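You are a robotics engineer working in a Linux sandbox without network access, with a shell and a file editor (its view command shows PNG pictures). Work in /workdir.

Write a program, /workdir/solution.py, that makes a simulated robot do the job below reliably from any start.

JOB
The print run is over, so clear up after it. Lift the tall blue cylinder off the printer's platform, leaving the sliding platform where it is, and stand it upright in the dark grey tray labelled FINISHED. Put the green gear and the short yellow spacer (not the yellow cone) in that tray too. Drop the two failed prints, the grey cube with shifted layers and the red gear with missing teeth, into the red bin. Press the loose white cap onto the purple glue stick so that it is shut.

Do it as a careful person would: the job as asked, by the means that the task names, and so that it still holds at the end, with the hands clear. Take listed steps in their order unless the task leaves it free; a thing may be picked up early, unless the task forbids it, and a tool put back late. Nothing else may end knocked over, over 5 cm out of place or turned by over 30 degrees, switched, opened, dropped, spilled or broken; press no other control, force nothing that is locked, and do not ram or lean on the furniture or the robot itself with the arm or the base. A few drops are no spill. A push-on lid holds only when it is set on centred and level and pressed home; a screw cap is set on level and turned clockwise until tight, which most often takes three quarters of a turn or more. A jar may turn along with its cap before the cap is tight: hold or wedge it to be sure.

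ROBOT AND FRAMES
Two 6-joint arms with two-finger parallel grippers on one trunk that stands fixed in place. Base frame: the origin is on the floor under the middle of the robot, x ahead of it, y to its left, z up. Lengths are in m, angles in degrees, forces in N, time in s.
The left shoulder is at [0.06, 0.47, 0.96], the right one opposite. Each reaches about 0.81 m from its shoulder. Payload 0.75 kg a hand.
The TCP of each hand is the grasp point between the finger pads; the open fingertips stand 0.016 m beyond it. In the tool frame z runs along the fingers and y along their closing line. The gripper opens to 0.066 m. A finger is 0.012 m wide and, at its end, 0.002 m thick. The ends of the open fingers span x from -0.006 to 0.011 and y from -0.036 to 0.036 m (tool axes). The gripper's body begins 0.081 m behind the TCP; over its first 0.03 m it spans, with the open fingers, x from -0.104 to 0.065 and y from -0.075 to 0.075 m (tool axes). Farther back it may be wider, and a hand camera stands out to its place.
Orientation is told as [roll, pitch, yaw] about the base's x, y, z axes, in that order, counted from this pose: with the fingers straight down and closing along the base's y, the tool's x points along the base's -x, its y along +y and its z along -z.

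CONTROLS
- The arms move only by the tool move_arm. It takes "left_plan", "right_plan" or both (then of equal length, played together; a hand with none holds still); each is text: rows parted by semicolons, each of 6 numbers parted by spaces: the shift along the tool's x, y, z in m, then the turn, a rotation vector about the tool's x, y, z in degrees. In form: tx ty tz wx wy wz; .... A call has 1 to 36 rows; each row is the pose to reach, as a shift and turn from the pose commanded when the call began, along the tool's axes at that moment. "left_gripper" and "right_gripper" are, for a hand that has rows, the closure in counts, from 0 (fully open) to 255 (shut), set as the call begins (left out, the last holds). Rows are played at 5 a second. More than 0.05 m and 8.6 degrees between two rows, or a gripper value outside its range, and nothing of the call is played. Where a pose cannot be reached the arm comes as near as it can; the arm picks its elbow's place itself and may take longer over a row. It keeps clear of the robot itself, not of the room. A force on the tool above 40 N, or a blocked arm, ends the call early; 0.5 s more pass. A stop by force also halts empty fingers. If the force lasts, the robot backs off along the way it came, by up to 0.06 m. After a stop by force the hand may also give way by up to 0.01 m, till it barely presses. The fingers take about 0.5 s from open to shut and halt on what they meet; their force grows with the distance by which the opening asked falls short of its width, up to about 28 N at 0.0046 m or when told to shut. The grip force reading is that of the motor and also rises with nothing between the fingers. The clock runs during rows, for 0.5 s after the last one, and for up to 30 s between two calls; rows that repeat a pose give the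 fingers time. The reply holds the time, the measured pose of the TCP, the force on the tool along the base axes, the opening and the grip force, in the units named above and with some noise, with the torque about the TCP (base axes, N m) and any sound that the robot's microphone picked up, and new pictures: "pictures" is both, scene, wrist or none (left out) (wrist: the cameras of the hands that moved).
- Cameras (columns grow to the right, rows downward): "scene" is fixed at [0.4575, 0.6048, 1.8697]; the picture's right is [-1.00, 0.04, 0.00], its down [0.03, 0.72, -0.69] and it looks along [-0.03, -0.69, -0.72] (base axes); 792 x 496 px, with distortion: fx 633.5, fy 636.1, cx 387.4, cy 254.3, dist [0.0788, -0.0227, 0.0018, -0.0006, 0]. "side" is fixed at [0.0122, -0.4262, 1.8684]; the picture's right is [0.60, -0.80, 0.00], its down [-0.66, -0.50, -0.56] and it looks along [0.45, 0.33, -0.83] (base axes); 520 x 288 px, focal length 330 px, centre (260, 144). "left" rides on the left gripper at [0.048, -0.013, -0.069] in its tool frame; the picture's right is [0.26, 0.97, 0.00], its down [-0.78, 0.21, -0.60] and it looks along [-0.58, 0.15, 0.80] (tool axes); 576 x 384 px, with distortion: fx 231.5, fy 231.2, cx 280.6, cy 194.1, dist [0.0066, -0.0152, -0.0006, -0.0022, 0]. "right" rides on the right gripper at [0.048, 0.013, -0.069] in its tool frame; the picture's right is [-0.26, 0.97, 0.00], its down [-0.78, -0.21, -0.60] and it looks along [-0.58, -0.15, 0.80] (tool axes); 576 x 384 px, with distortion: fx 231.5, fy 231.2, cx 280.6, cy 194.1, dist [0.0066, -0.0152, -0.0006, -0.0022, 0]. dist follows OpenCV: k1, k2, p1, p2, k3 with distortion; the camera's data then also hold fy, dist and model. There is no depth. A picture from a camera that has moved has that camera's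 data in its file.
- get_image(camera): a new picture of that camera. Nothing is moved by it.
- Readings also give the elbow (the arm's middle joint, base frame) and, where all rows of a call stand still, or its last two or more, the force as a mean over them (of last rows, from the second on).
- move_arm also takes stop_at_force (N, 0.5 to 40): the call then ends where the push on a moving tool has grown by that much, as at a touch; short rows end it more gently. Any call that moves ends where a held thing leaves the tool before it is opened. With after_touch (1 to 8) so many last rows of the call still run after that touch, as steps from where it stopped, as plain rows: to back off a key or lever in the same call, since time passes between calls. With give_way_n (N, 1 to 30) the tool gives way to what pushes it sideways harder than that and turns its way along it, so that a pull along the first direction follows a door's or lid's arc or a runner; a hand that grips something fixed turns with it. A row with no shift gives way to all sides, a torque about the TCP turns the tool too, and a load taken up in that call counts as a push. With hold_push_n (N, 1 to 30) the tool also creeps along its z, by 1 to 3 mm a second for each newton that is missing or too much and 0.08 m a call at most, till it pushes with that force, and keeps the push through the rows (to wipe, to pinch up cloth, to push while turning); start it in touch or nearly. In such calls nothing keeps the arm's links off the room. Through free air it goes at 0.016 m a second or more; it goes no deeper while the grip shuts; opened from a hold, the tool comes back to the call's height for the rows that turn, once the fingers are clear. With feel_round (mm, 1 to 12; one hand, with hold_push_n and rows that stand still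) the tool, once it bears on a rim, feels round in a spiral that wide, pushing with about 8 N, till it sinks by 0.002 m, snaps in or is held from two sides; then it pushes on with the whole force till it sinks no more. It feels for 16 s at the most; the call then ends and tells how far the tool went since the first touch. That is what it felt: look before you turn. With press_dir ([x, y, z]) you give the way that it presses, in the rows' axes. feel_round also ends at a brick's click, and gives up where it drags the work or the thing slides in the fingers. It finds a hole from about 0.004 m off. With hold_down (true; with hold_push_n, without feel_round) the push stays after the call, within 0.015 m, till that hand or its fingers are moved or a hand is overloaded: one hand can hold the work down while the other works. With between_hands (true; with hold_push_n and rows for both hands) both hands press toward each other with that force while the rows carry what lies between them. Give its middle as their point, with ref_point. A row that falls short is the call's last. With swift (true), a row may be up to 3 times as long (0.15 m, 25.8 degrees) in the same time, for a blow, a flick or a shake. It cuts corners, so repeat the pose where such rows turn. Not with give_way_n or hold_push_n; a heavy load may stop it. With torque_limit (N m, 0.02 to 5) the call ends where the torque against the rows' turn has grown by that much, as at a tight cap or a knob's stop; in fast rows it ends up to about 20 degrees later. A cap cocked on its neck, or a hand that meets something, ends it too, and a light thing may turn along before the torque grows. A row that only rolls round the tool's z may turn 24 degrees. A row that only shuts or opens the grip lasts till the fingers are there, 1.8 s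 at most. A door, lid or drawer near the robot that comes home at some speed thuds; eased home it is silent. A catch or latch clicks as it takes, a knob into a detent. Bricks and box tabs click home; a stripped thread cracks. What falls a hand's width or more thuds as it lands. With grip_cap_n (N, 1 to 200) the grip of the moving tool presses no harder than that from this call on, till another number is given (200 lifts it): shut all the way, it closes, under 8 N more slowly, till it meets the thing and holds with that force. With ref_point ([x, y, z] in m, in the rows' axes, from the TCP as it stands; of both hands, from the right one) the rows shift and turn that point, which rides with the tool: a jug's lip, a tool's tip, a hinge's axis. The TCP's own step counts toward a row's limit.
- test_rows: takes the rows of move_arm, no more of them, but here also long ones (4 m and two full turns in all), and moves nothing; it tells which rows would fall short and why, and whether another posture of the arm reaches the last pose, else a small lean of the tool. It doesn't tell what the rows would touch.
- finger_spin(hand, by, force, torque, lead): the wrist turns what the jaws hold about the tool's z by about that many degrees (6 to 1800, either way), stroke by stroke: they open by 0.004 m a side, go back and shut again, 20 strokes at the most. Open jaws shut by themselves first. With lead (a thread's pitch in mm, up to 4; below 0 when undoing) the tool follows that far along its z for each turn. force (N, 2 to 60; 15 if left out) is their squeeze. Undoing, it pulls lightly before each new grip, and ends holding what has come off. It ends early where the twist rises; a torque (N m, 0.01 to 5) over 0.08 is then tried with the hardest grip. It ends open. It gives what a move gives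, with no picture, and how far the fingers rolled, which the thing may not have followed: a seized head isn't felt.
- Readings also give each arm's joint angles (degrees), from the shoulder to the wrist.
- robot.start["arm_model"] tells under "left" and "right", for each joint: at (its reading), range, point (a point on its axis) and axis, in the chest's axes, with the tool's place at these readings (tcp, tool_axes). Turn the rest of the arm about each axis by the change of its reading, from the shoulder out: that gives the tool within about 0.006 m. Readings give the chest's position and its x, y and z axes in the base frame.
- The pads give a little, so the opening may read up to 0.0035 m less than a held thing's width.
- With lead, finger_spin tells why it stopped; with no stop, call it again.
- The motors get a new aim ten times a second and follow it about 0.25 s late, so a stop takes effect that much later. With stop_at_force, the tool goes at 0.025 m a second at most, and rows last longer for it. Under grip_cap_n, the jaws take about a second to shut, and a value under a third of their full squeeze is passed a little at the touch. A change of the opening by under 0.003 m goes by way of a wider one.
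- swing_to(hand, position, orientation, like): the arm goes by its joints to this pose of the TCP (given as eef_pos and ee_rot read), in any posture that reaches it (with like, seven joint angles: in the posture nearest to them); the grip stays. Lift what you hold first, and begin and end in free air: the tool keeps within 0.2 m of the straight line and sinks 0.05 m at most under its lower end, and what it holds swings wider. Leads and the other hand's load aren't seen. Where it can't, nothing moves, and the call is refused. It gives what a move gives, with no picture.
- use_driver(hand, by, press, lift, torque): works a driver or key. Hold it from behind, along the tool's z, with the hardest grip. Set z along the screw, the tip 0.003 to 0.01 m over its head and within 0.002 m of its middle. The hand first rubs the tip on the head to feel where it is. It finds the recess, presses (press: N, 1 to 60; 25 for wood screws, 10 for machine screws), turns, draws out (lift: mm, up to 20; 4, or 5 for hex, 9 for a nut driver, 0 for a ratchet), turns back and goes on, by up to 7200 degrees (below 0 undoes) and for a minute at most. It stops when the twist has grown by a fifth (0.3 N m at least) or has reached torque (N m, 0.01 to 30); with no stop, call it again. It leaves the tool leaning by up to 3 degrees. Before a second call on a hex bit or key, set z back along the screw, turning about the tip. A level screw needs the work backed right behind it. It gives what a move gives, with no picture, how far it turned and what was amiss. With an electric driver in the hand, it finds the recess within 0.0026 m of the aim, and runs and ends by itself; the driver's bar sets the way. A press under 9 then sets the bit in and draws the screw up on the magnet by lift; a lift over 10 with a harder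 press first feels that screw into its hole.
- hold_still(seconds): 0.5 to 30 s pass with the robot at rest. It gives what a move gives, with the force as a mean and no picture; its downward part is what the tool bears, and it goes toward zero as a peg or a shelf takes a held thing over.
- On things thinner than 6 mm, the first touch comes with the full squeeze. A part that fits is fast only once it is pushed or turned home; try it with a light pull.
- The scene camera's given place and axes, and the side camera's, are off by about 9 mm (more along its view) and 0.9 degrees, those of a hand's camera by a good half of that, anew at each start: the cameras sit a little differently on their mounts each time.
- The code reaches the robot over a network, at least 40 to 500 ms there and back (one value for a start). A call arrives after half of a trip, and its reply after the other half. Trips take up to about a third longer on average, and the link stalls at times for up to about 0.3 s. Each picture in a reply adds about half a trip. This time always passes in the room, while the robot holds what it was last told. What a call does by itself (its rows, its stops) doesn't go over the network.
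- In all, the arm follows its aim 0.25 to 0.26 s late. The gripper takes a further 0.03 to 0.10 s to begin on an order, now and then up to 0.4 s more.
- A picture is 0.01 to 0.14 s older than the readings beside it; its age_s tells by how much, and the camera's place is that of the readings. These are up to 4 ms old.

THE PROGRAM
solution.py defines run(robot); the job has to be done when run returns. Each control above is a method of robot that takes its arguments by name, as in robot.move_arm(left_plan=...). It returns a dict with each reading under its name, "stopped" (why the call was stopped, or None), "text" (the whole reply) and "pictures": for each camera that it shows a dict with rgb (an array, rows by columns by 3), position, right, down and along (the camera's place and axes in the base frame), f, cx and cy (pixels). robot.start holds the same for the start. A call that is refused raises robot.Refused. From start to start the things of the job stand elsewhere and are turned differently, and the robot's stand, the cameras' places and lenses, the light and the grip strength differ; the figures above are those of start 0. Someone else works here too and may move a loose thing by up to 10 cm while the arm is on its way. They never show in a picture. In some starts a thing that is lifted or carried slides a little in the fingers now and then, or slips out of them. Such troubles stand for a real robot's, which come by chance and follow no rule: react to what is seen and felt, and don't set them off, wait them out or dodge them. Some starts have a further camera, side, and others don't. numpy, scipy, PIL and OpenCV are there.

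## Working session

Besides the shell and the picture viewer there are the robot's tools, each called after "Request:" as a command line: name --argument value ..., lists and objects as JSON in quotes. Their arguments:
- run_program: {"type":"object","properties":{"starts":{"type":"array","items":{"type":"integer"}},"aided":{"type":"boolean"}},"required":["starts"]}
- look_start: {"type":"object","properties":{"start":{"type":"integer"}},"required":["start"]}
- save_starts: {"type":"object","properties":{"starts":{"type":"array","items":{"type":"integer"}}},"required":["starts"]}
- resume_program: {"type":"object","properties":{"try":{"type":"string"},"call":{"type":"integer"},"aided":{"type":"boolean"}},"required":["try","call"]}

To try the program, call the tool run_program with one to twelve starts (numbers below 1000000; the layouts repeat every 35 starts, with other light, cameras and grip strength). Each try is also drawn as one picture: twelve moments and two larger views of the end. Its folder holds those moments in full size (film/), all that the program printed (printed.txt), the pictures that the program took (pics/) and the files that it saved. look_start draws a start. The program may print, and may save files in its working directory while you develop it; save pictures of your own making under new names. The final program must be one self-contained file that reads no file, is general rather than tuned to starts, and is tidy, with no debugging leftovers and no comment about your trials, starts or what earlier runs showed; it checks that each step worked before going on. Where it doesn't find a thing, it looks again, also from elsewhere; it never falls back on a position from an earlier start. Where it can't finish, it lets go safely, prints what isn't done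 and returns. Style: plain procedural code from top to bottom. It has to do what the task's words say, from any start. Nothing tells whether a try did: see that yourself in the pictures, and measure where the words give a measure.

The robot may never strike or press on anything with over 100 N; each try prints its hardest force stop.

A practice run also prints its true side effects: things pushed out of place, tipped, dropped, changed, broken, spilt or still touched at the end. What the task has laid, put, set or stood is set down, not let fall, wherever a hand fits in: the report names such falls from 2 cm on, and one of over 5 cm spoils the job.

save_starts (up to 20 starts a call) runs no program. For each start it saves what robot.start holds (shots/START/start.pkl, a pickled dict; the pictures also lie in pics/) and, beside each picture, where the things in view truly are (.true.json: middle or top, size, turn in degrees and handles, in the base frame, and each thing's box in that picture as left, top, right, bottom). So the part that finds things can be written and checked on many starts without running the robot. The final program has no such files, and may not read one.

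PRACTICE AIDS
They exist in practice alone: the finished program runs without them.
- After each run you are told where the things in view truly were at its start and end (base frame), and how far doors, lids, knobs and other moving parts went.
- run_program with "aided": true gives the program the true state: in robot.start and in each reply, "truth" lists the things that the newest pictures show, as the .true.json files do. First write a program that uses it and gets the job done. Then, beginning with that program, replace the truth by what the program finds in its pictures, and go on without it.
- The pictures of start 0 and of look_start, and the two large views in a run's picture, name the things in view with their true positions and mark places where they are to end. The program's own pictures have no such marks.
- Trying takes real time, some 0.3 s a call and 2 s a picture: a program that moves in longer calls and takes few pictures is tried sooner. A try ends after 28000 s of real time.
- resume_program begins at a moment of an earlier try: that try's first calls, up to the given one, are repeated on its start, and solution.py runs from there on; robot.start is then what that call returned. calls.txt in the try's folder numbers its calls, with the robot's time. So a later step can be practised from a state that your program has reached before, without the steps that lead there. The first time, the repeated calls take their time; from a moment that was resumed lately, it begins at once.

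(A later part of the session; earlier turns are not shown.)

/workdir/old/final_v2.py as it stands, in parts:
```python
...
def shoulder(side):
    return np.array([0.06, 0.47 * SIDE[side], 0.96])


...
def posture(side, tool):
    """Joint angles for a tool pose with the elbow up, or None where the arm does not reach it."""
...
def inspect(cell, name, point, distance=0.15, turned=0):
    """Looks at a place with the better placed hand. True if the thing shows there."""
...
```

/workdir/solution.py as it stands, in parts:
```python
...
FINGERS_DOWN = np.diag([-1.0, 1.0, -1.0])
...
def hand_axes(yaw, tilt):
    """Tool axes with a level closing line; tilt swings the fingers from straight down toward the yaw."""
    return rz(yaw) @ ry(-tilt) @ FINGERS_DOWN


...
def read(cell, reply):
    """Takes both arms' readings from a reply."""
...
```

```bash
cd /workdir && cmp solution.py old/final_v2.py && echo "final in place" && cat > exp/peek4_tail.py <<'EOF'


def run(robot):
    t=robot.get_image(camera="scene")["truth"]
    b=next(x["centre"] for x in t if x["name"]=="reject bin")
    seen={}
    def go(side,p,yaw,tilt):
        o=Rotation.from_matrix(hand_axes(yaw,tilt)@FINGERS_DOWN).as_euler("xyz",degrees=True).tolist()
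        try:
            robot.swing_to(hand=side,position=p,orientation=o)
        except robot.Refused as e:
            print("refused",side,p,yaw,tilt,str(e)[:120]); return
        r=robot.get_image(camera=side)
        for x in r["truth"]:
            if x["name"] in("cube with shifted layers","gear with missing teeth"): seen[x["name"],tuple(np.round(x["centre"],3).tolist())]=1
    go("right",[0.33,-0.3,1.2],0,10)
    go("right",[0.33,b[1]-0.12,1.2],20,20)
    go("right",[b[0]-0.10,b[1]-0.08,1.17],40,35)
    go("right",[b[0]-0.05,b[1]-0.04,1.15],45,40)
    print("bin",b,list(seen))
EOF
cat old/final_v2.py exp/peek4_tail.py > solution.py && python3 -m py_compile solution.py && echo "peek in place"
```

```text
final in place
peek in place
```

Request:
resume_program --try "038_start3996" --call 146 --aided true

```text
start 3996: the program ran to its end; ended at 263 s after 9 calls; force stops 0; side effects: none; picture: runs/042_start3996/film.png
truly, at the start (base frame, m): cylinder middle [0.669, -0.232, 1.113], turned 90.0 degrees; finished tray top [0.51, -0.25, 0.944], turned 90.0 degrees; cube with shifted layers middle [0.352, -0.152, 0.952], turned 106.0 degrees; reject bin middle [0.53, 0.01, 1.002], turned 90.0 degrees; gear with missing teeth middle [0.339, 0.031, 0.948], turned -128.0 degrees; gear middle [0.352, -0.257, 0.948], turned -84.0 degrees; spacer middle [0.33, -0.342, 0.952], turned 77.0 degrees; glue stick middle [0.598, 0.241, 0.982], turned -38.0 degrees; finished tray middle [0.51, -0.25, 0.957], turned 90.0 degrees; bench scale tare button middle [0.614, 0.34, 0.959], slid to -0.0 (shut 0.0, open 0.002); cone middle [0.633, 0.585, 0.971], turned 136.0 degrees; glue stick cap middle [0.39, 0.11, 0.954], turned 90.0 degrees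; star knob middle [0.633, 0.685, 0.958], turned 116.0 degrees
truly, at the end (base frame, m): cylinder middle [0.536, -0.195, 1.013], turned 98.0 degrees; finished tray top [0.51, -0.25, 0.944], turned 90.0 degrees; reject bin middle [0.53, 0.01, 1.002], turned 90.0 degrees; gear with missing teeth middle [0.51, -0.024, 0.952], turned -98.0 degrees; gear middle [0.489, -0.267, 0.952], turned -123.0 degrees; spacer middle [0.545, -0.293, 0.956], turned 62.0 degrees; glue stick middle [0.597, 0.241, 0.982], turned -36.0 degrees; cube with shifted layers middle [0.496, 0.037, 0.956], turned 170.0 degrees; gear with missing teeth middle [0.574, 0.002, 0.952], turned -95.0 degrees; printer stop key middle [0.71, -0.052, 1.112], slid to -0.0 (shut 0.0, open 0.003); printer print key middle [0.71, 0.0, 1.112], slid to -0.0 (shut 0.0, open 0.003); printer heat key middle [0.71, -0.057, 1.078], slid to -0.0 (shut 0.0, open 0.003); printer home key middle [0.71, 0.005, 1.078], slid to -0.0 (shut 0.0, open 0.003); printer power switch middle [0.708, -0.009, 1.009], turned to 12.0 degrees (shut -12.0, open 12.0); upright cable chain middle [0.758, -0.108, 1.155], slid to 0.0003 (shut -0.002, open 0.168); finished tray middle [0.51, -0.25, 0.957], turned 90.0 degrees
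truly, parts that move: bench scale tare button slides from 0 (shut) to 2 (open) mm: -0 at the start, -0 to -0 on the way, -0 at the end; print platform slides from 0 (shut) to 160 (open) mm: -0 at the start, -0 to -0 on the way, -0 at the end; printer stop key slides from 0 (shut) to 3 (open) mm: -0 at the start, -0 to -0 on the way, -0 at the end; printer heat key slides from 0 (shut) to 3 (open) mm: -0 at the start, -0 to -0 on the way, -0 at the end; printer print key slides from 0 (shut) to 3 (open) mm: -0 at the start, -0 to -0 on the way, -0 at the end; printer park key slides from 0 (shut) to 3 (open) mm: -0 at the start, -0 to -0 on the way, -0 at the end; printer home key slides from 0 (shut) to 3 (open) mm: -0 at the start, -0 to -0 on the way, -0 at the end; printer power switch turns from -12 (shut) to 12 (open) degrees: 12 at the start, 12 to 12 on the way, 12 at the end
bin [0.53, 0.01, 1.002] [('gear with missing teeth', (0.51, -0.024, 0.952)), ('cube with shifted layers', (0.496, 0.037, 0.956)), ('gear with missing teeth', (0.574, 0.002, 0.952))]
```

```bash
cd /workdir && cp old/final_v2.py solution.py && cmp solution.py runs/038_start4000/solution.py && echo "restored, identical to the file that was tried"; rm -rf __pycache__; python3 tools/lint.py solution.py
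```

```text
restored, identical to the file that was tried
unused globals {'run'}
```

```bash
cd /workdir && ls runs/042_start3996/pics | grep png | tail; python3 - <<'EOF'
import glob,cv2,numpy as np
f=sorted(glob.glob('runs/042_start3996/pics/*_right.png'))[-4:]
print(f)
im=[cv2.imread(x) for x in f]
cv2.imwrite('view/a.png',np.vstack([np.hstack(im[:2]),np.hstack(im[2:])]))
EOF
cat runs/038_start3996/calls.txt | awk '{printf "%s:%s:%s  ", $1,$2,$4}'; ls runs/038_start3996/film; ls runs/038_start3996/pics | grep png | tr '\n' ' '
```

```text
180_side.png
181_scene.png
183_right.png
185_right.png
187_right.png
189_right.png
['runs/042_start3996/pics/183_right.png', 'runs/042_start3996/pics/185_right.png', 'runs/042_start3996/pics/187_right.png', 'runs/042_start3996/pics/189_right.png']
1:2.6:swing_to  2:3.6:swing_to  3:6.2:move_arm  4:7.1:move_arm  5:10.4:move_arm  6:11.3:move_arm  7:13.3:move_arm  8:14.2:move_arm  9:16.8:move_arm  10:17.7:move_arm  11:20.2:move_arm  12:21.1:move_arm  13:22.9:move_arm  14:26.5:move_arm  15:27.4:move_arm  16:29.1:move_arm  17:30.0:move_arm  18:31.5:move_arm  19:32.6:move_arm  20:34.2:move_arm  21:35.5:move_arm  22:37.5:move_arm  23:38.4:move_arm  24:41.8:move_arm  25:42.7:move_arm  26:43.2:get_image  27:45.2:move_arm  28:46.6:move_arm  29:49.0:move_arm  30:50.9:move_arm  31:52.5:move_arm  32:55.9:move_arm  33:56.9:move_arm  34:60.1:move_arm  35:61.0:move_arm  36:63.1:move_arm  37:64.0:move_arm  38:65.6:move_arm  39:67.2:move_arm  40:68.7:move_arm  41:70.2:move_arm  42:71.2:move_arm  43:74.3:move_arm  44:75.2:move_arm  45:77.0:move_arm  46:78.3:move_arm  47:80.7:move_arm  48:82.6:move_arm  49:84.2:move_arm  50:86.8:move_arm  51:87.7:move_arm  52:92.0:move_arm  53:92.9:move_arm  54:94.7:move_arm  55:95.6:move_arm  56:97.1:move_arm  57:98.7:move_arm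  58:100.3:move_arm  59:101.8:move_arm  60:102.7:move_arm  61:106.2:move_arm  62:107.1:move_arm  63:107.6:get_image  64:109.3:move_arm  65:110.7:move_arm  66:113.1:move_arm  67:115.0:move_arm  68:116.6:move_arm  69:118.1:move_arm  70:120.3:move_arm  71:121.2:move_arm  72:127.9:move_arm  73:132.9:move_arm  74:133.8:move_arm  75:135.6:move_arm  76:136.5:move_arm  77:138.1:move_arm  78:139.2:move_arm  79:140.8:move_arm  80:142.3:move_arm  81:143.9:move_arm  82:144.8:move_arm  83:149.9:move_arm  84:150.9:move_arm  85:151.4:get_image  86:153.7:move_arm  87:156.1:move_arm  88:157.8:move_arm  89:162.2:move_arm  90:162.4:get_image  91:163.4:get_image  92:170.9:move_arm  93:175.8:move_arm  94:176.8:move_arm  95:178.5:move_arm  96:179.5:move_arm  97:181.0:move_arm  98:182.6:move_arm  99:184.1:move_arm  100:185.7:move_arm  101:186.6:move_arm  102:190.2:move_arm  103:191.1:move_arm  104:193.2:move_arm  105:195.2:move_arm  106:196.9:move_arm  107:201.2:move_arm  108:201.5:get_image  109:202.0:get_image  110:205.1:move_arm  111:206.0:move_arm  112:208.1:move_arm  113:210.6:move_arm  114:211.6:move_arm  115:213.5:move_arm  116:214.4:move_arm  117:216.0:move_arm  118:217.2:move_arm  119:218.7:move_arm  120:220.0:move_arm  121:221.6:move_arm  122:222.5:move_arm  123:226.5:move_arm  124:227.4:move_arm  125:228.9:move_arm  126:230.0:move_arm  127:231.2:move_arm  128:232.3:move_arm  129:233.5:move_arm  130:234.4:move_arm  131:235.8:move_arm  132:236.9:move_arm  133:238.3:move_arm  134:239.4:move_arm  135:240.6:move_arm  136:241.7:move_arm  137:242.8:move_arm  138:244.4:move_arm  139:245.9:move_arm  140:247.5:move_arm  141:249.1:move_arm  142:250.8:move_arm  143:251.8:move_arm  144:255.1:move_arm  145:255.3:get_image  146:255.8:get_image  00_0s.png
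01_17s.png
02_42s.png
03_56s.png
04_74s.png
05_97s.png
06_115s.png
07_144s.png
08_162s.png
09_197s.png
10_239s.png
11_256s.png
000_left.png 000_right.png 000_scene.png 000_side.png 005_left.png 007_left.png 010_right.png 013_right.png 015_right.png 019_right.png 022_right.png 029_right.png 032_right.png 033_scene.png 042_right.png 044_right.png 047_right.png 053_right.png 056_right.png 065_right.png 068_right.png 070_right.png 076_right.png 079_right.png 080_scene.png 089_right.png 094_right.png 097_right.png 104_right.png 106_right.png 107_scene.png 113_scene.png 114_side.png 118_right.png 120_right.png 126_right.png 128_right.png 134_scene.png 135_side.png 137_left.png 140_left.png 143_left.png 149_left.png 152_left.png 158_left.png 172_left.png 175_scene.png 176_side.png 
```

View /workdir/view/a.png

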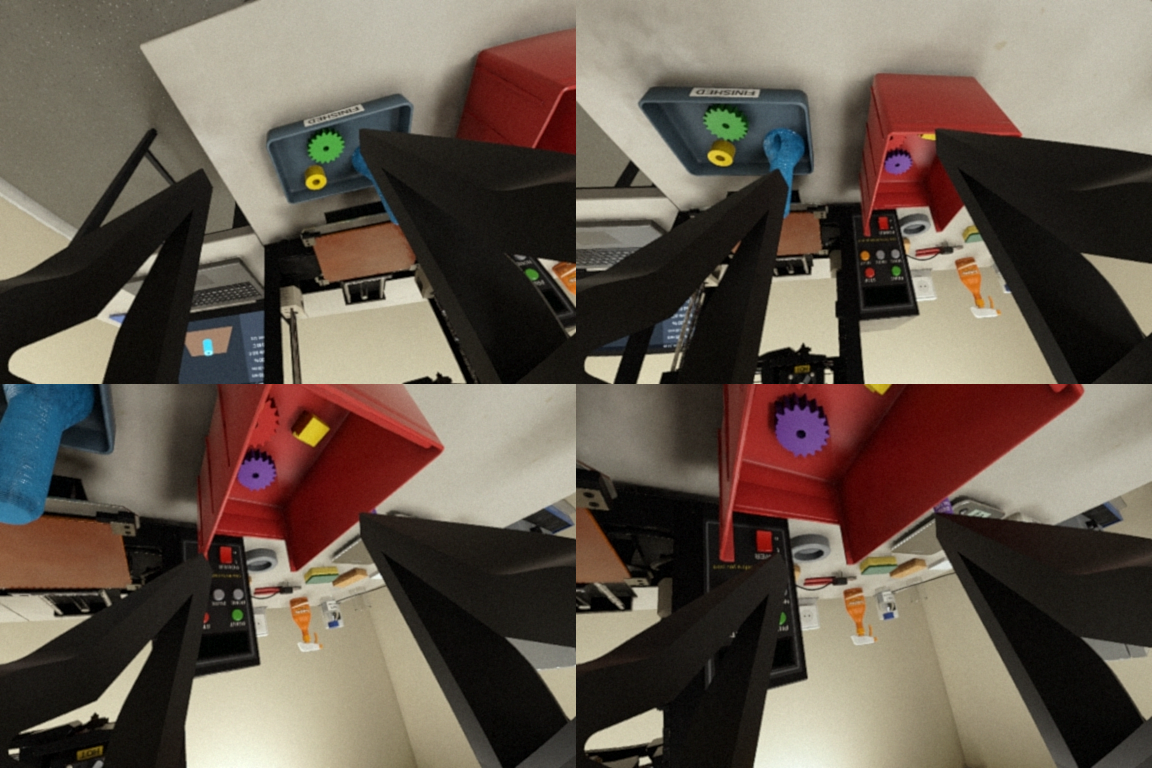

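View /workdir/runs/038_start3996/film.png

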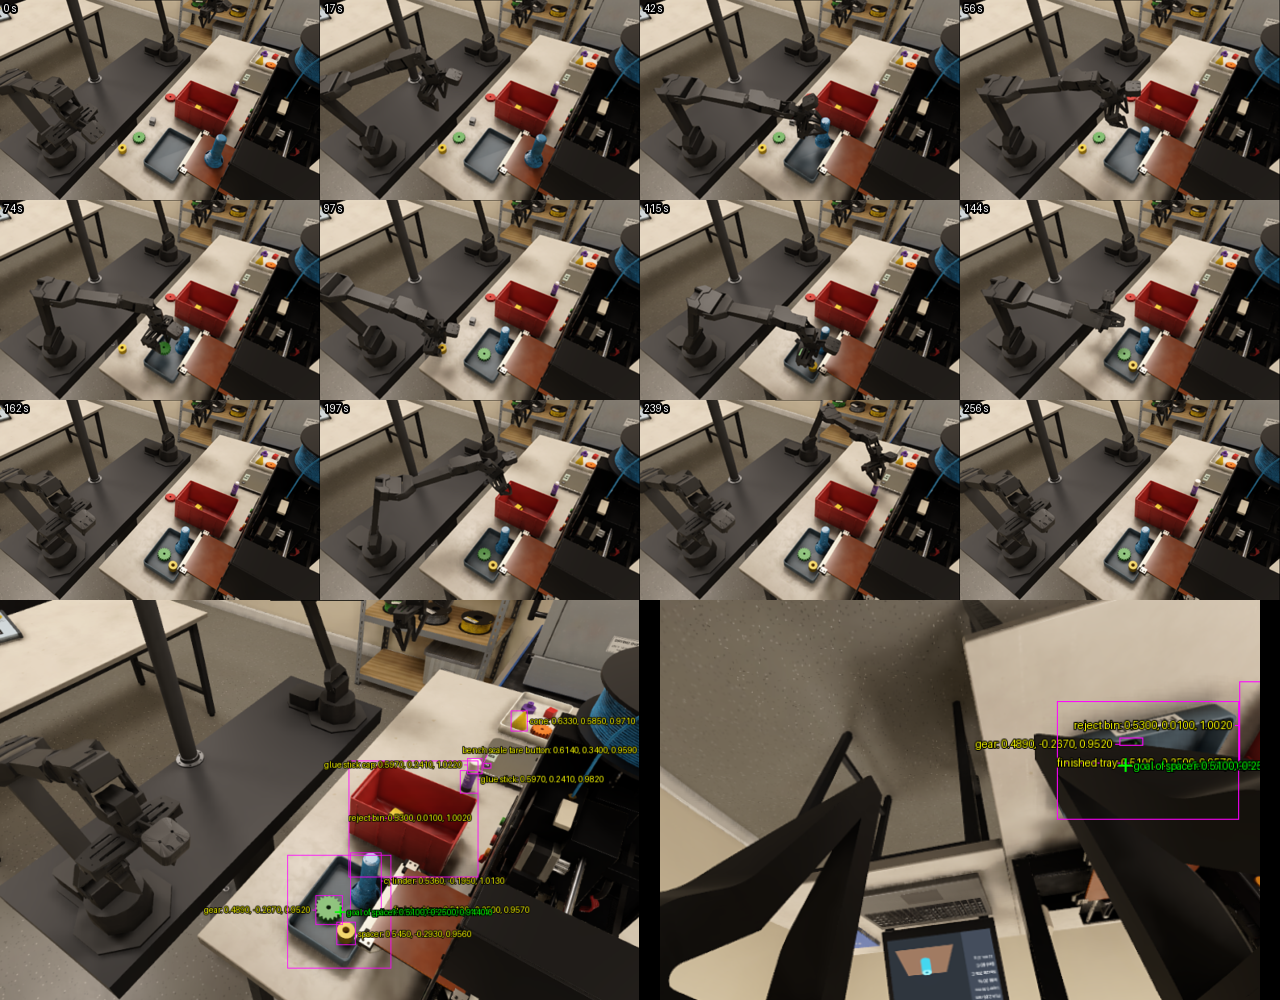

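```bash
cd /workdir && sed -n 524,556p old/final_v2.py; cat > /tmp/findpose.py <<'EOF'
import importlib.util,numpy as np
sp=importlib.util.spec_from_file_location("s","/workdir/old/final_v2.py");s=importlib.util.module_from_spec(sp);sp.loader.exec_module(s)
import inspect
print(inspect.getsource(s.angles_for))
EOF
python3 /tmp/findpose.py
```

```text
def posture(side, tool):
    """Joint angles for a tool pose with the elbow up, or None where the arm does not reach it."""
    wrist = tool["at"] - HAND_LENGTH * tool["turn"][:, 2] - shoulder(side)
    upper, fore, span = np.hypot(0.0596, 0.3), 0.3, np.linalg.norm(wrist)
    if not 0.1 < span < upper + fore:
        return None
    crook = np.arctan2(0.0596, 0.3)
    lift = np.arccos(wrist[2] / span) - np.arccos((upper ** 2 + span ** 2 - fore ** 2) / (2 * upper * span)) - crook
    bend = np.arccos((span ** 2 - upper ** 2 - fore ** 2) / (2 * upper * fore)) + crook
    rest = (rz(bearing(wrist)) @ ry(np.degrees(lift + bend))).T @ tool["turn"]
    sign = 1 if rest[0, 2] > 0 else -1
    angles = np.array([bearing(wrist), np.degrees(lift), np.degrees(bend), bearing(sign * rest[:, 2]),
                       sign * np.degrees(np.arccos(np.clip(rest[2, 2], -1, 1))), bearing(sign * rest[2] * [-1, 1, 0])])
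    return angles if ((angles > LOWEST) & (angles < HIGHEST)).all() else None


def solve(side, tool, seed, errors=0.0, straight=False):
    """Joint readings near the seed for a tool pose. Straight gives up the yaw to keep the forearm unrolled."""
    weights = np.diag([1000, 1000, 1000, 2, 2, 0 if straight else 2.0]) ** 2
    pull = np.diag([0, 0, 0, 100.0 * straight, 0, 0])
    angles = np.array(seed, float)
    for _ in range(12):
        now = chain(side, angles + errors)
        miss = np.r_[tool["at"] - now["at"], turn_vector(tool["turn"] @ now["turn"].T)]
        pushed = now["slopes"].T @ weights
        step = np.linalg.solve(pushed @ now["slopes"] + pull + 0.05 * np.eye(6), pushed @ miss - pull @ angles)
        angles = np.clip(angles + np.clip(step, -20, 20), LOWEST - 7, HIGHEST + 4)
        if np.abs(step).max() < 0.01:
            break
    return angles


def offsets(cell, side):
def angles_for(cell, side, tool, seed=None):
    """Joint readings that truly bring the tool to a pose, or None."""
    seed = posture(side, tool) if seed is None else seed
    if seed is None:
        return None
    if tilt_of(tool) > FLAT:
        seed = seed * [1, 1, 1, 0, 1, 0]
    return solve(side, tool, seed, offsets(cell, side), tilt_of(tool) > FLAT)
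```

```bash
cd /workdir && python3 - <<'EOF'
import cv2,numpy as np
d='runs/038_start3996/pics/'
def c(n,box,k):
    im=cv2.imread(d+n)
    return im
ims=[cv2.resize(cv2.imread(d+n),(576,384)) for n in ('104_right.png','106_right.png','114_side.png','128_right.png')]
cv2.imwrite('view/b.png',np.vstack([np.hstack(ims[:2]),np.hstack(ims[2:])]))
EOF
```

```text
(no output)
```

View /workdir/view/b.png

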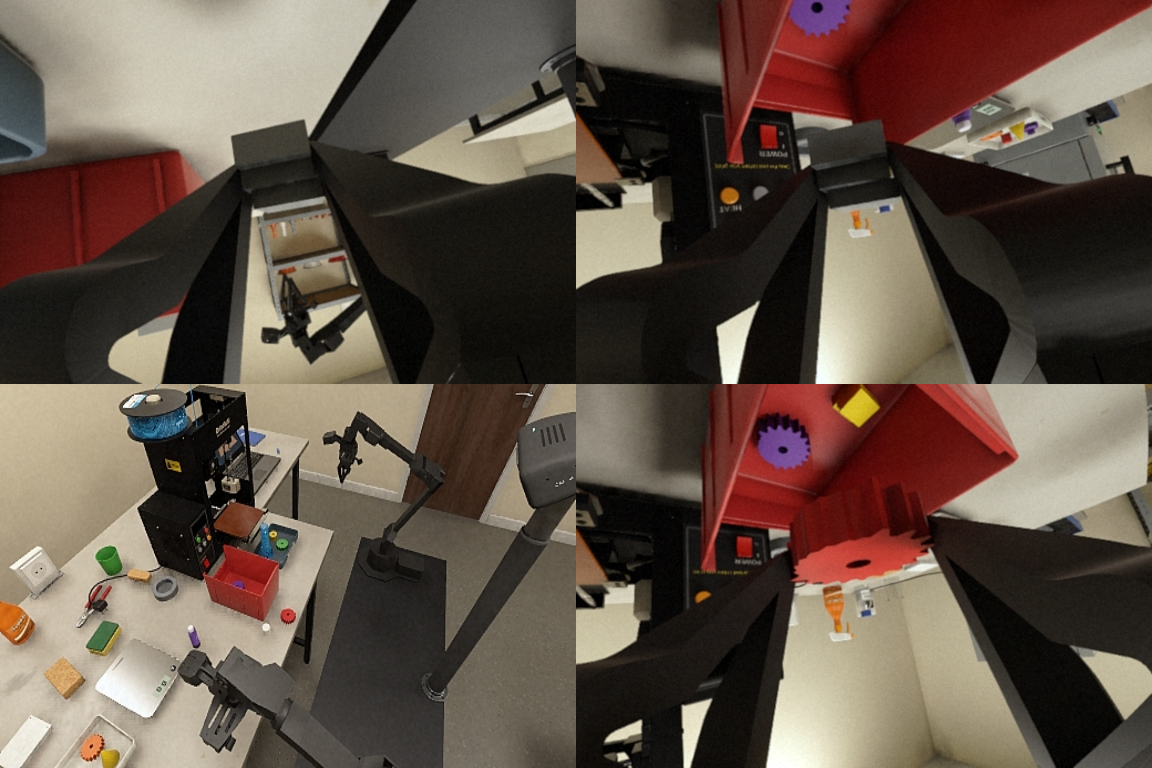

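```bash
cd /workdir && cat > /tmp/findpose.py <<'EOF'
import importlib.util,numpy as np,itertools
sp=importlib.util.spec_from_file_location("s","/workdir/old/final_v2.py");s=importlib.util.module_from_spec(sp);sp.loader.exec_module(s)
res=[]
tgt=np.array([0.45,-0.02,0.95])
for side,cy in (("right",0.013),("left",-0.013)):
  for yaw,tilt,x,y,z in itertools.product(range(-180,180,15),range(-60,61,15),np.arange(.40,.56,.03),np.arange(-.1,.13,.03),(1.12,1.15,1.18)):
    R=s.hand_axes(yaw,tilt);at=np.array([x,y,z])
    cam=at+R@[0.048,cy,-0.069]
    if cam[0]<0.46 or not -0.04<cam[1]<0.06: continue
    along=R@[-0.58,-0.15*np.sign(cy),0.80];down=R@[-0.78,-0.21*np.sign(cy),-0.60]
    d=tgt-cam;d/=np.linalg.norm(d)
    v=(d@down)/(d@along)
    if d@along<0.75 or v>-0.3: continue
    a=s.posture(side,{"at":at,"turn":R})
    if a is None: continue
    span=np.linalg.norm(at-s.HAND_LENGTH*R[:,2]-s.shoulder(side))
    res.append((round(span,3),side,yaw,tilt,np.round(at,3).tolist(),np.round(cam,3).tolist(),np.round(a).tolist()))
res.sort()
print(len(res))
for r in res[:12]: print(r)
EOF
python3 /tmp/findpose.py
```

```text
1
(np.float64(0.596), 'left', 105, -30, [0.46, 0.05, 1.12], [0.474, 0.047, 1.204], [-41.0, 35.0, 32.0, -16.0, 88.0, -149.0])
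```

```bash
cd /workdir && sed -i 's/cam\[0\]<0.46/cam[0]<0.44/; s/d@along<0.75 or v>-0.3/d@along<0.68 or v>-0.2/; s/(1.12,1.15,1.18)/(1.10,1.12,1.15)/; s/res\[:12\]/res[:10]/' /tmp/findpose.py && python3 /tmp/findpose.py
```

```text
22
(np.float64(0.561), 'left', 150, -30, [0.43, 0.05, 1.1], [0.443, 0.058, 1.184], [-53.0, 23.0, 55.0, 12.0, 74.0, 157.0])
(np.float64(0.567), 'left', 105, -30, [0.43, 0.05, 1.1], [0.444, 0.047, 1.184], [-43.0, 25.0, 53.0, -16.0, 77.0, -148.0])
(np.float64(0.572), 'right', -105, -30, [0.43, -0.04, 1.1], [0.444, -0.037, 1.184], [44.0, 27.0, 50.0, 15.0, 78.0, 149.0])
(np.float64(0.573), 'left', 150, -30, [0.43, 0.05, 1.12], [0.443, 0.058, 1.204], [-53.0, 24.0, 49.0, 11.0, 79.0, 158.0])
(np.float64(0.578), 'left', 105, -30, [0.43, 0.05, 1.12], [0.444, 0.047, 1.204], [-43.0, 26.0, 46.0, -15.0, 82.0, -150.0])
(np.float64(0.581), 'left', 90, -30, [0.43, 0.05, 1.1], [0.443, 0.043, 1.184], [-41.0, 30.0, 44.0, -22.0, 86.0, -133.0])
(np.float64(0.582), 'left', 150, -30, [0.43, 0.02, 1.1], [0.443, 0.028, 1.184], [-55.0, 30.0, 44.0, 12.0, 79.0, 156.0])
(np.float64(0.584), 'left', 105, -30, [0.43, 0.02, 1.1], [0.444, 0.017, 1.184], [-46.0, 31.0, 42.0, -14.0, 80.0, -152.0])
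(np.float64(0.584), 'right', -105, -30, [0.43, -0.04, 1.12], [0.444, -0.037, 1.204], [44.0, 29.0, 42.0, 15.0, 83.0, 151.0])
(np.float64(0.585), 'left', 105, -30, [0.46, 0.05, 1.1], [0.474, 0.047, 1.184], [-41.0, 32.0, 41.0, -16.0, 82.0, -147.0])
```

```bash
cd /workdir && python3 - <<'EOF'
t=open('exp/peek4_tail.py').read()
head=t[:t.index('    go("right",[0.33,-0.3')]
open('exp/peek5_tail.py','w').write(head+'''    go("left",[0.33,0.25,1.17],0,0)
    go("left",[0.36,0.15,1.16],90,-20)
    go("left",[0.43,0.05,1.12],105,-30)
    go("left",[0.46,0.05,1.115],105,-30)
    go("left",[0.43,0.03,1.115],150,-30)
    print("bin",b,list(seen))
''')
EOF
cat old/final_v2.py exp/peek5_tail.py > solution.py && python3 -m py_compile solution.py && echo "peek in place"
```

```text
peek in place
```

Request:
resume_program --try "038_start3996" --call 146 --aided true

```text
start 3996: the program ran to its end; ended at 269 s after 11 calls; force stops 0; side effects: none; picture: runs/043_start3996/film.png
truly, at the start (base frame, m): cylinder middle [0.669, -0.232, 1.113], turned 90.0 degrees; finished tray top [0.51, -0.25, 0.944], turned 90.0 degrees; cube with shifted layers middle [0.352, -0.152, 0.952], turned 106.0 degrees; reject bin middle [0.53, 0.01, 1.002], turned 90.0 degrees; gear with missing teeth middle [0.339, 0.031, 0.948], turned -128.0 degrees; gear middle [0.352, -0.257, 0.948], turned -84.0 degrees; spacer middle [0.33, -0.342, 0.952], turned 77.0 degrees; glue stick middle [0.598, 0.241, 0.982], turned -38.0 degrees; finished tray middle [0.51, -0.25, 0.957], turned 90.0 degrees; bench scale tare button middle [0.614, 0.34, 0.959], slid to -0.0 (shut 0.0, open 0.002); cone middle [0.633, 0.585, 0.971], turned 136.0 degrees; glue stick cap middle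 [0.39, 0.11, 0.954], turned 90.0 degrees; star knob middle [0.633, 0.685, 0.958], turned 116.0 degrees
truly, at the end (base frame, m): cylinder middle [0.536, -0.195, 1.013], turned 98.0 degrees; finished tray top [0.51, -0.25, 0.944], turned 90.0 degrees; cube with shifted layers middle [0.437, -0.005, 0.958], turned 137.0 degrees; reject bin middle [0.527, 0.015, 1.002], turned 88.0 degrees; gear with missing teeth middle [0.506, -0.019, 0.952], turned -100.0 degrees; gear middle [0.489, -0.267, 0.952], turned -123.0 degrees; spacer middle [0.545, -0.293, 0.956], turned 62.0 degrees; glue stick middle [0.597, 0.241, 0.982], turned -36.0 degrees; cube with shifted layers middle [0.495, 0.044, 0.956], turned 167.0 degrees; gear with missing teeth middle [0.571, 0.005, 0.952], turned -97.0 degrees; printer home key middle [0.71, 0.005, 1.078], slid to -0.0 (shut 0.0, open 0.003); printer print key middle [0.71, 0.0, 1.112], slid to -0.0 (shut 0.0, open 0.003); printer park key middle [0.71, -0.026, 1.078], slid to -0.0 (shut 0.0, open 0.003); glue stick cap middle [0.597, 0.241, 1.022], turned 120.0 degrees; printer stop key middle [0.71, -0.052, 1.112], slid to -0.0 (shut 0.0, open 0.003); printer heat key middle [0.71, -0.057, 1.078], slid to -0.0 (shut 0.0, open 0.003)
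truly, parts that move: bench scale tare button slides from 0 (shut) to 2 (open) mm: -0 at the start, -0 to -0 on the way, -0 at the end; printer print key slides from 0 (shut) to 3 (open) mm: -0 at the start, -0 to -0 on the way, -0 at the end; printer home key slides from 0 (shut) to 3 (open) mm: -0 at the start, -0 to -0 on the way, -0 at the end; printer park key slides from 0 (shut) to 3 (open) mm: -0 at the start, -0 to -0 on the way, -0 at the end; printer stop key slides from 0 (shut) to 3 (open) mm: -0 at the start, -0 to -0 on the way, -0 at the end; printer heat key slides from 0 (shut) to 3 (open) mm: -0 at the start, -0 to -0 on the way, -0 at the end; printer power switch turns from -12 (shut) to 12 (open) degrees: 12 at the start, 12 to 12 on the way, 12 at the end
bin [0.53, 0.01, 1.002] [('gear with missing teeth', (0.51, -0.024, 0.952)), ('cube with shifted layers', (0.496, 0.037, 0.956)), ('gear with missing teeth', (0.574, 0.002, 0.952)), ('cube with shifted layers', (0.441, -0.013, 0.958)), ('cube with shifted layers', (0.437, -0.005, 0.958)), ('gear with missing teeth', (0.506, -0.019, 0.952)), ('cube with shifted layers', (0.495, 0.044, 0.956)), ('gear with missing teeth', (0.571, 0.005, 0.952))]
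```

```bash
cd /workdir && cp old/final_v2.py solution.py && cmp solution.py runs/038_start4000/solution.py && echo "restored"; rm -rf __pycache__; python3 - <<'EOF'
import glob,cv2,numpy as np
d=sorted(glob.glob('runs/*_start3996'))[-1]
f=sorted(glob.glob(d+'/pics/*_left.png'))[-4:]
print(f)
im=[cv2.imread(x) for x in f]
cv2.imwrite('view/a.png',np.vstack([np.hstack(im[:2]),np.hstack(im[2:])]))
EOF
```

```text
restored
['runs/043_start3996/pics/185_left.png', 'runs/043_start3996/pics/187_left.png', 'runs/043_start3996/pics/189_left.png', 'runs/043_start3996/pics/191_left.png']
```

View /workdir/view/a.png

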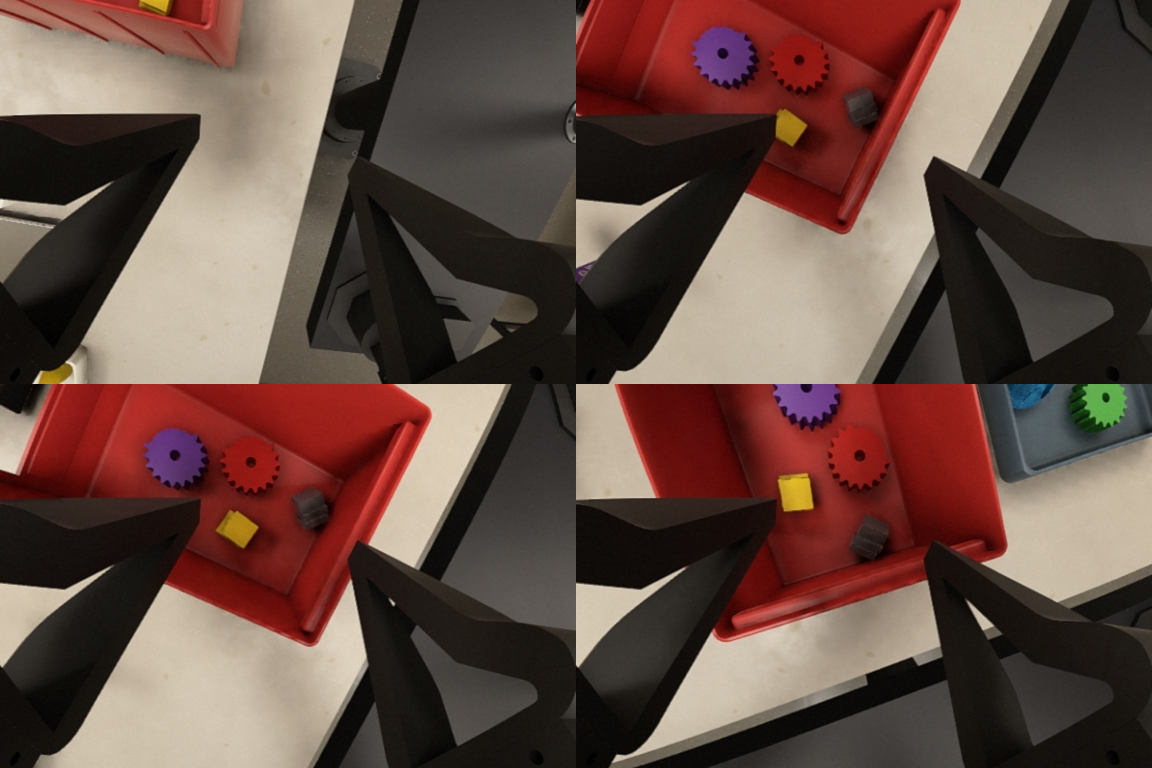

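```bash
cd /workdir && python3 - <<'EOF'
import glob,json,cv2,numpy as np
def crop(f,p,r):
    j=json.load(open(f[:-4]+'.json'));im=cv2.imread(f)
    q=np.array([j['right'],j['down'],j['along']])@(np.array(p)-j['position'])
    fx=j.get('f',j.get('fx'));u,v=j['cx']+fx*q[0]/q[2],j['cy']+fx*q[1]/q[2];h=max(int(r*fx/q[2]),12)
    return cv2.resize(cv2.getRectSubPix(im,(2*h,2*h),(float(u),float(v))),(330,330),interpolation=cv2.INTER_CUBIC)
def find(o):
    if isinstance(o,dict):
        if o.get('name')=='reject bin': return o
        o=list(o.values())
    if isinstance(o,list):
        for x in o:
            r=find(x)
            if r: return r
tiles=[]
for n in (2025,2026,2028,2029,2030,2031,2032):
    b=None
    for t in glob.glob(f'shots/{n%35}/**/*.true.json',recursive=True):
        b=b or find(json.load(open(t)))
    c=b.get('centre') or b.get('middle');print(n,c,open(f'runs/031_start{n}/calls.txt').read().split('\n')[-2])
    for cam in('side','scene'):
        f=sorted(glob.glob(f'runs/031_start{n}/pics/*_{cam}.png'))
        im=crop(f[-1],[c[0],c[1],.99],.14) if f else np.zeros((330,330,3),np.uint8)
        cv2.putText(im,f'{n} {cam}',(4,18),0,.6,(0,255,255),2);tiles.append(im)
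tiles+=[np.zeros((330,330,3),np.uint8)]*2
cv2.imwrite('view/a.png',np.vstack([np.hstack(tiles[i:i+4]) for i in range(0,16,4)]))
EOF
```

```text
2025 [0.48, 0.06, 1.002] 151 244.2 s get_image
2026 [0.53, 0.01, 1.002] 151 236.1 s get_image
2028 [0.53, 0.11, 1.002] 148 262.2 s get_image
2029 [0.53, 0.01, 1.002] 152 239.1 s get_image
2030 [0.58, -0.04, 1.002] 138 219.1 s get_image
2031 [0.48, 0.06, 1.002] 156 267.2 s get_image
2032 [0.58, -0.04, 1.002] 161 269.5 s get_image
```

View /workdir/view/a.png

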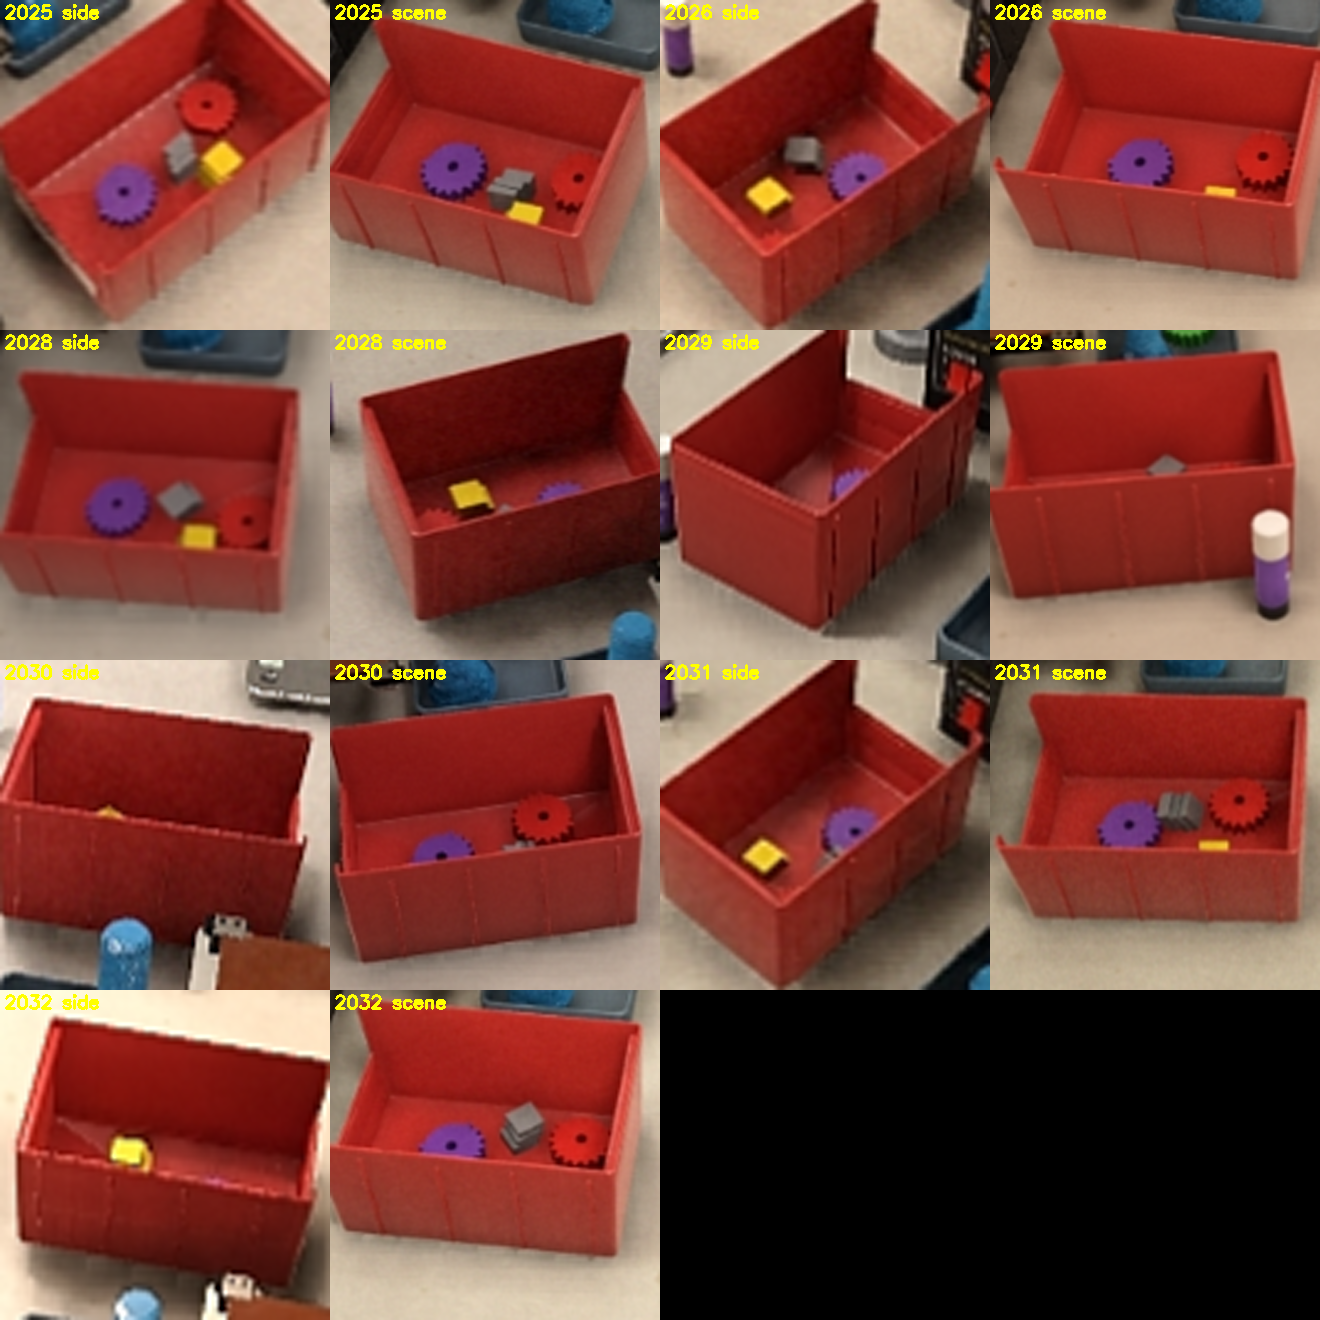

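```bash
cd /workdir && grep -v '0.46,0.05,1.115\|0.43,0.03,1.115' exp/peek5_tail.py > exp/peek6_tail.py && cat old/final_v2.py exp/peek6_tail.py > solution.py && python3 -m py_compile solution.py && echo "peek in place"
```

```text
peek in place
```

Request:
resume_program --try "031_start2029" --call 152 --aided true

```text
start 2029: the program ran to its end; ended at 244 s after 7 calls; force stops 0; side effects: none; picture: runs/044_start2029/film.png
truly, at the start (base frame, m): cylinder middle [0.669, -0.232, 1.113], turned 90.0 degrees; finished tray top [0.51, -0.25, 0.944], turned 90.0 degrees; cube with shifted layers middle [0.347, 0.025, 0.952], turned -126.0 degrees; reject bin middle [0.53, 0.01, 1.002], turned 90.0 degrees; gear with missing teeth middle [0.325, 0.131, 0.948], turned 79.0 degrees; gear middle [0.373, -0.206, 0.948], turned -152.0 degrees; spacer middle [0.371, -0.332, 0.952], turned 146.0 degrees; glue stick middle [0.435, 0.115, 0.982], turned -77.0 degrees; finished tray middle [0.51, -0.25, 0.957], turned 90.0 degrees; bench scale tare button middle [0.614, 0.34, 0.959], slid to -0.0 (shut 0.0, open 0.002); cone middle [0.633, 0.585, 0.971], turned 136.0 degrees; glue stick cap middle [0.39, 0.11, 0.954], turned 90.0 degrees; star knob middle [0.633, 0.685, 0.958], turned 116.0 degrees
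truly, at the end (base frame, m): cylinder middle [0.533, -0.195, 1.013], turned 97.0 degrees; finished tray top [0.511, -0.249, 0.944], turned 90.0 degrees; cube with shifted layers middle [0.518, -0.029, 0.956], turned -133.0 degrees; reject bin middle [0.53, 0.01, 1.002], turned 90.0 degrees; gear with missing teeth middle [0.461, -0.015, 0.952], turned 82.0 degrees; gear middle [0.489, -0.267, 0.952], turned 149.0 degrees; spacer middle [0.546, -0.293, 0.956], turned 133.0 degrees; glue stick middle [0.435, 0.114, 0.982], turned -78.0 degrees; glue stick cap middle [0.435, 0.114, 1.022], turned 48.0 degrees; cube with shifted layers middle [0.496, 0.034, 0.956], turned -179.0 degrees; gear with missing teeth middle [0.57, 0.001, 0.952], turned -96.0 degrees; printer print key middle [0.71, 0.0, 1.112], slid to -0.0 (shut 0.0, open 0.003); printer home key middle [0.71, 0.005, 1.078], slid to -0.0 (shut 0.0, open 0.003); printer park key middle [0.71, -0.026, 1.078], slid to -0.0 (shut 0.0, open 0.003); printer stop key middle [0.71, -0.052, 1.112], slid to -0.0 (shut 0.0, open 0.003); printer power switch middle [0.708, -0.009, 1.009], turned to 12.0 degrees (shut -12.0, open 12.0)
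truly, parts that move: bench scale tare button slides from 0 (shut) to 2 (open) mm: -0 at the start, -0 to -0 on the way, -0 at the end; print platform slides from 0 (shut) to 160 (open) mm: 0 at the start, 0 to 0 on the way, 0 at the end; printer stop key slides from 0 (shut) to 3 (open) mm: -0 at the start, -0 to -0 on the way, -0 at the end; printer heat key slides from 0 (shut) to 3 (open) mm: -0 at the start, -0 to -0 on the way, -0 at the end; printer print key slides from 0 (shut) to 3 (open) mm: -0 at the start, -0 to -0 on the way, -0 at the end; printer park key slides from 0 (shut) to 3 (open) mm: -0 at the start, -0 to -0 on the way, -0 at the end; upright cable chain slides from -2 (shut) to 168 (open) mm: 0.2 at the start, 0.2 to 0.3 on the way, 0.3 at the end; print head slides from -5 (shut) to 125 (open) mm: -0 at the start, -0 to -0 on the way, -0 at the end
bin [0.53, 0.01, 1.002] [('cube with shifted layers', (0.518, -0.029, 0.956)), ('gear with missing teeth', (0.461, -0.015, 0.952)), ('gear with missing teeth', (0.57, 0.001, 0.952)), ('cube with shifted layers', (0.496, 0.034, 0.956))]
```

```bash
cd /workdir && cp old/final_v2.py solution.py && cmp solution.py runs/038_start4000/solution.py && cmp solution.py runs/031_start2019/solution.py && echo "restored, identical to the file of both batches"; rm -rf __pycache__; grep -nE "truth|open\(|imread|imwrite|pickle|\.save" solution.py; grep -c "^def run" solution.py; d=$(ls -d runs/*_start2029 | tail -1); cp $(ls $d/pics/*_left.png | tail -1) view/a.png
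```

```text
restored, identical to the file of both batches
1
```

View /workdir/view/a.png

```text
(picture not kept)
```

```bash
cd /workdir && n=0; for d in runs/031_* runs/038_*; do cmp -s solution.py $d/solution.py && grep -qx "All done." $d/printed.txt && n=$((n+1)); done; echo "tries with this exact file that printed All done: $n"; tail -4 solution.py; grep -cE "truth|imread|imwrite|pickle" solution.py
```

```text
tries with this exact file that printed All done: 24
    for side in SIDE:
        park(cell, side)
    missing = [f"{name} to the {GOALS[name]}" for name in GOALS if not done[name]]
    print("Not done, or not confirmed: " + ", ".join(missing) if missing else "All done.")
0
```

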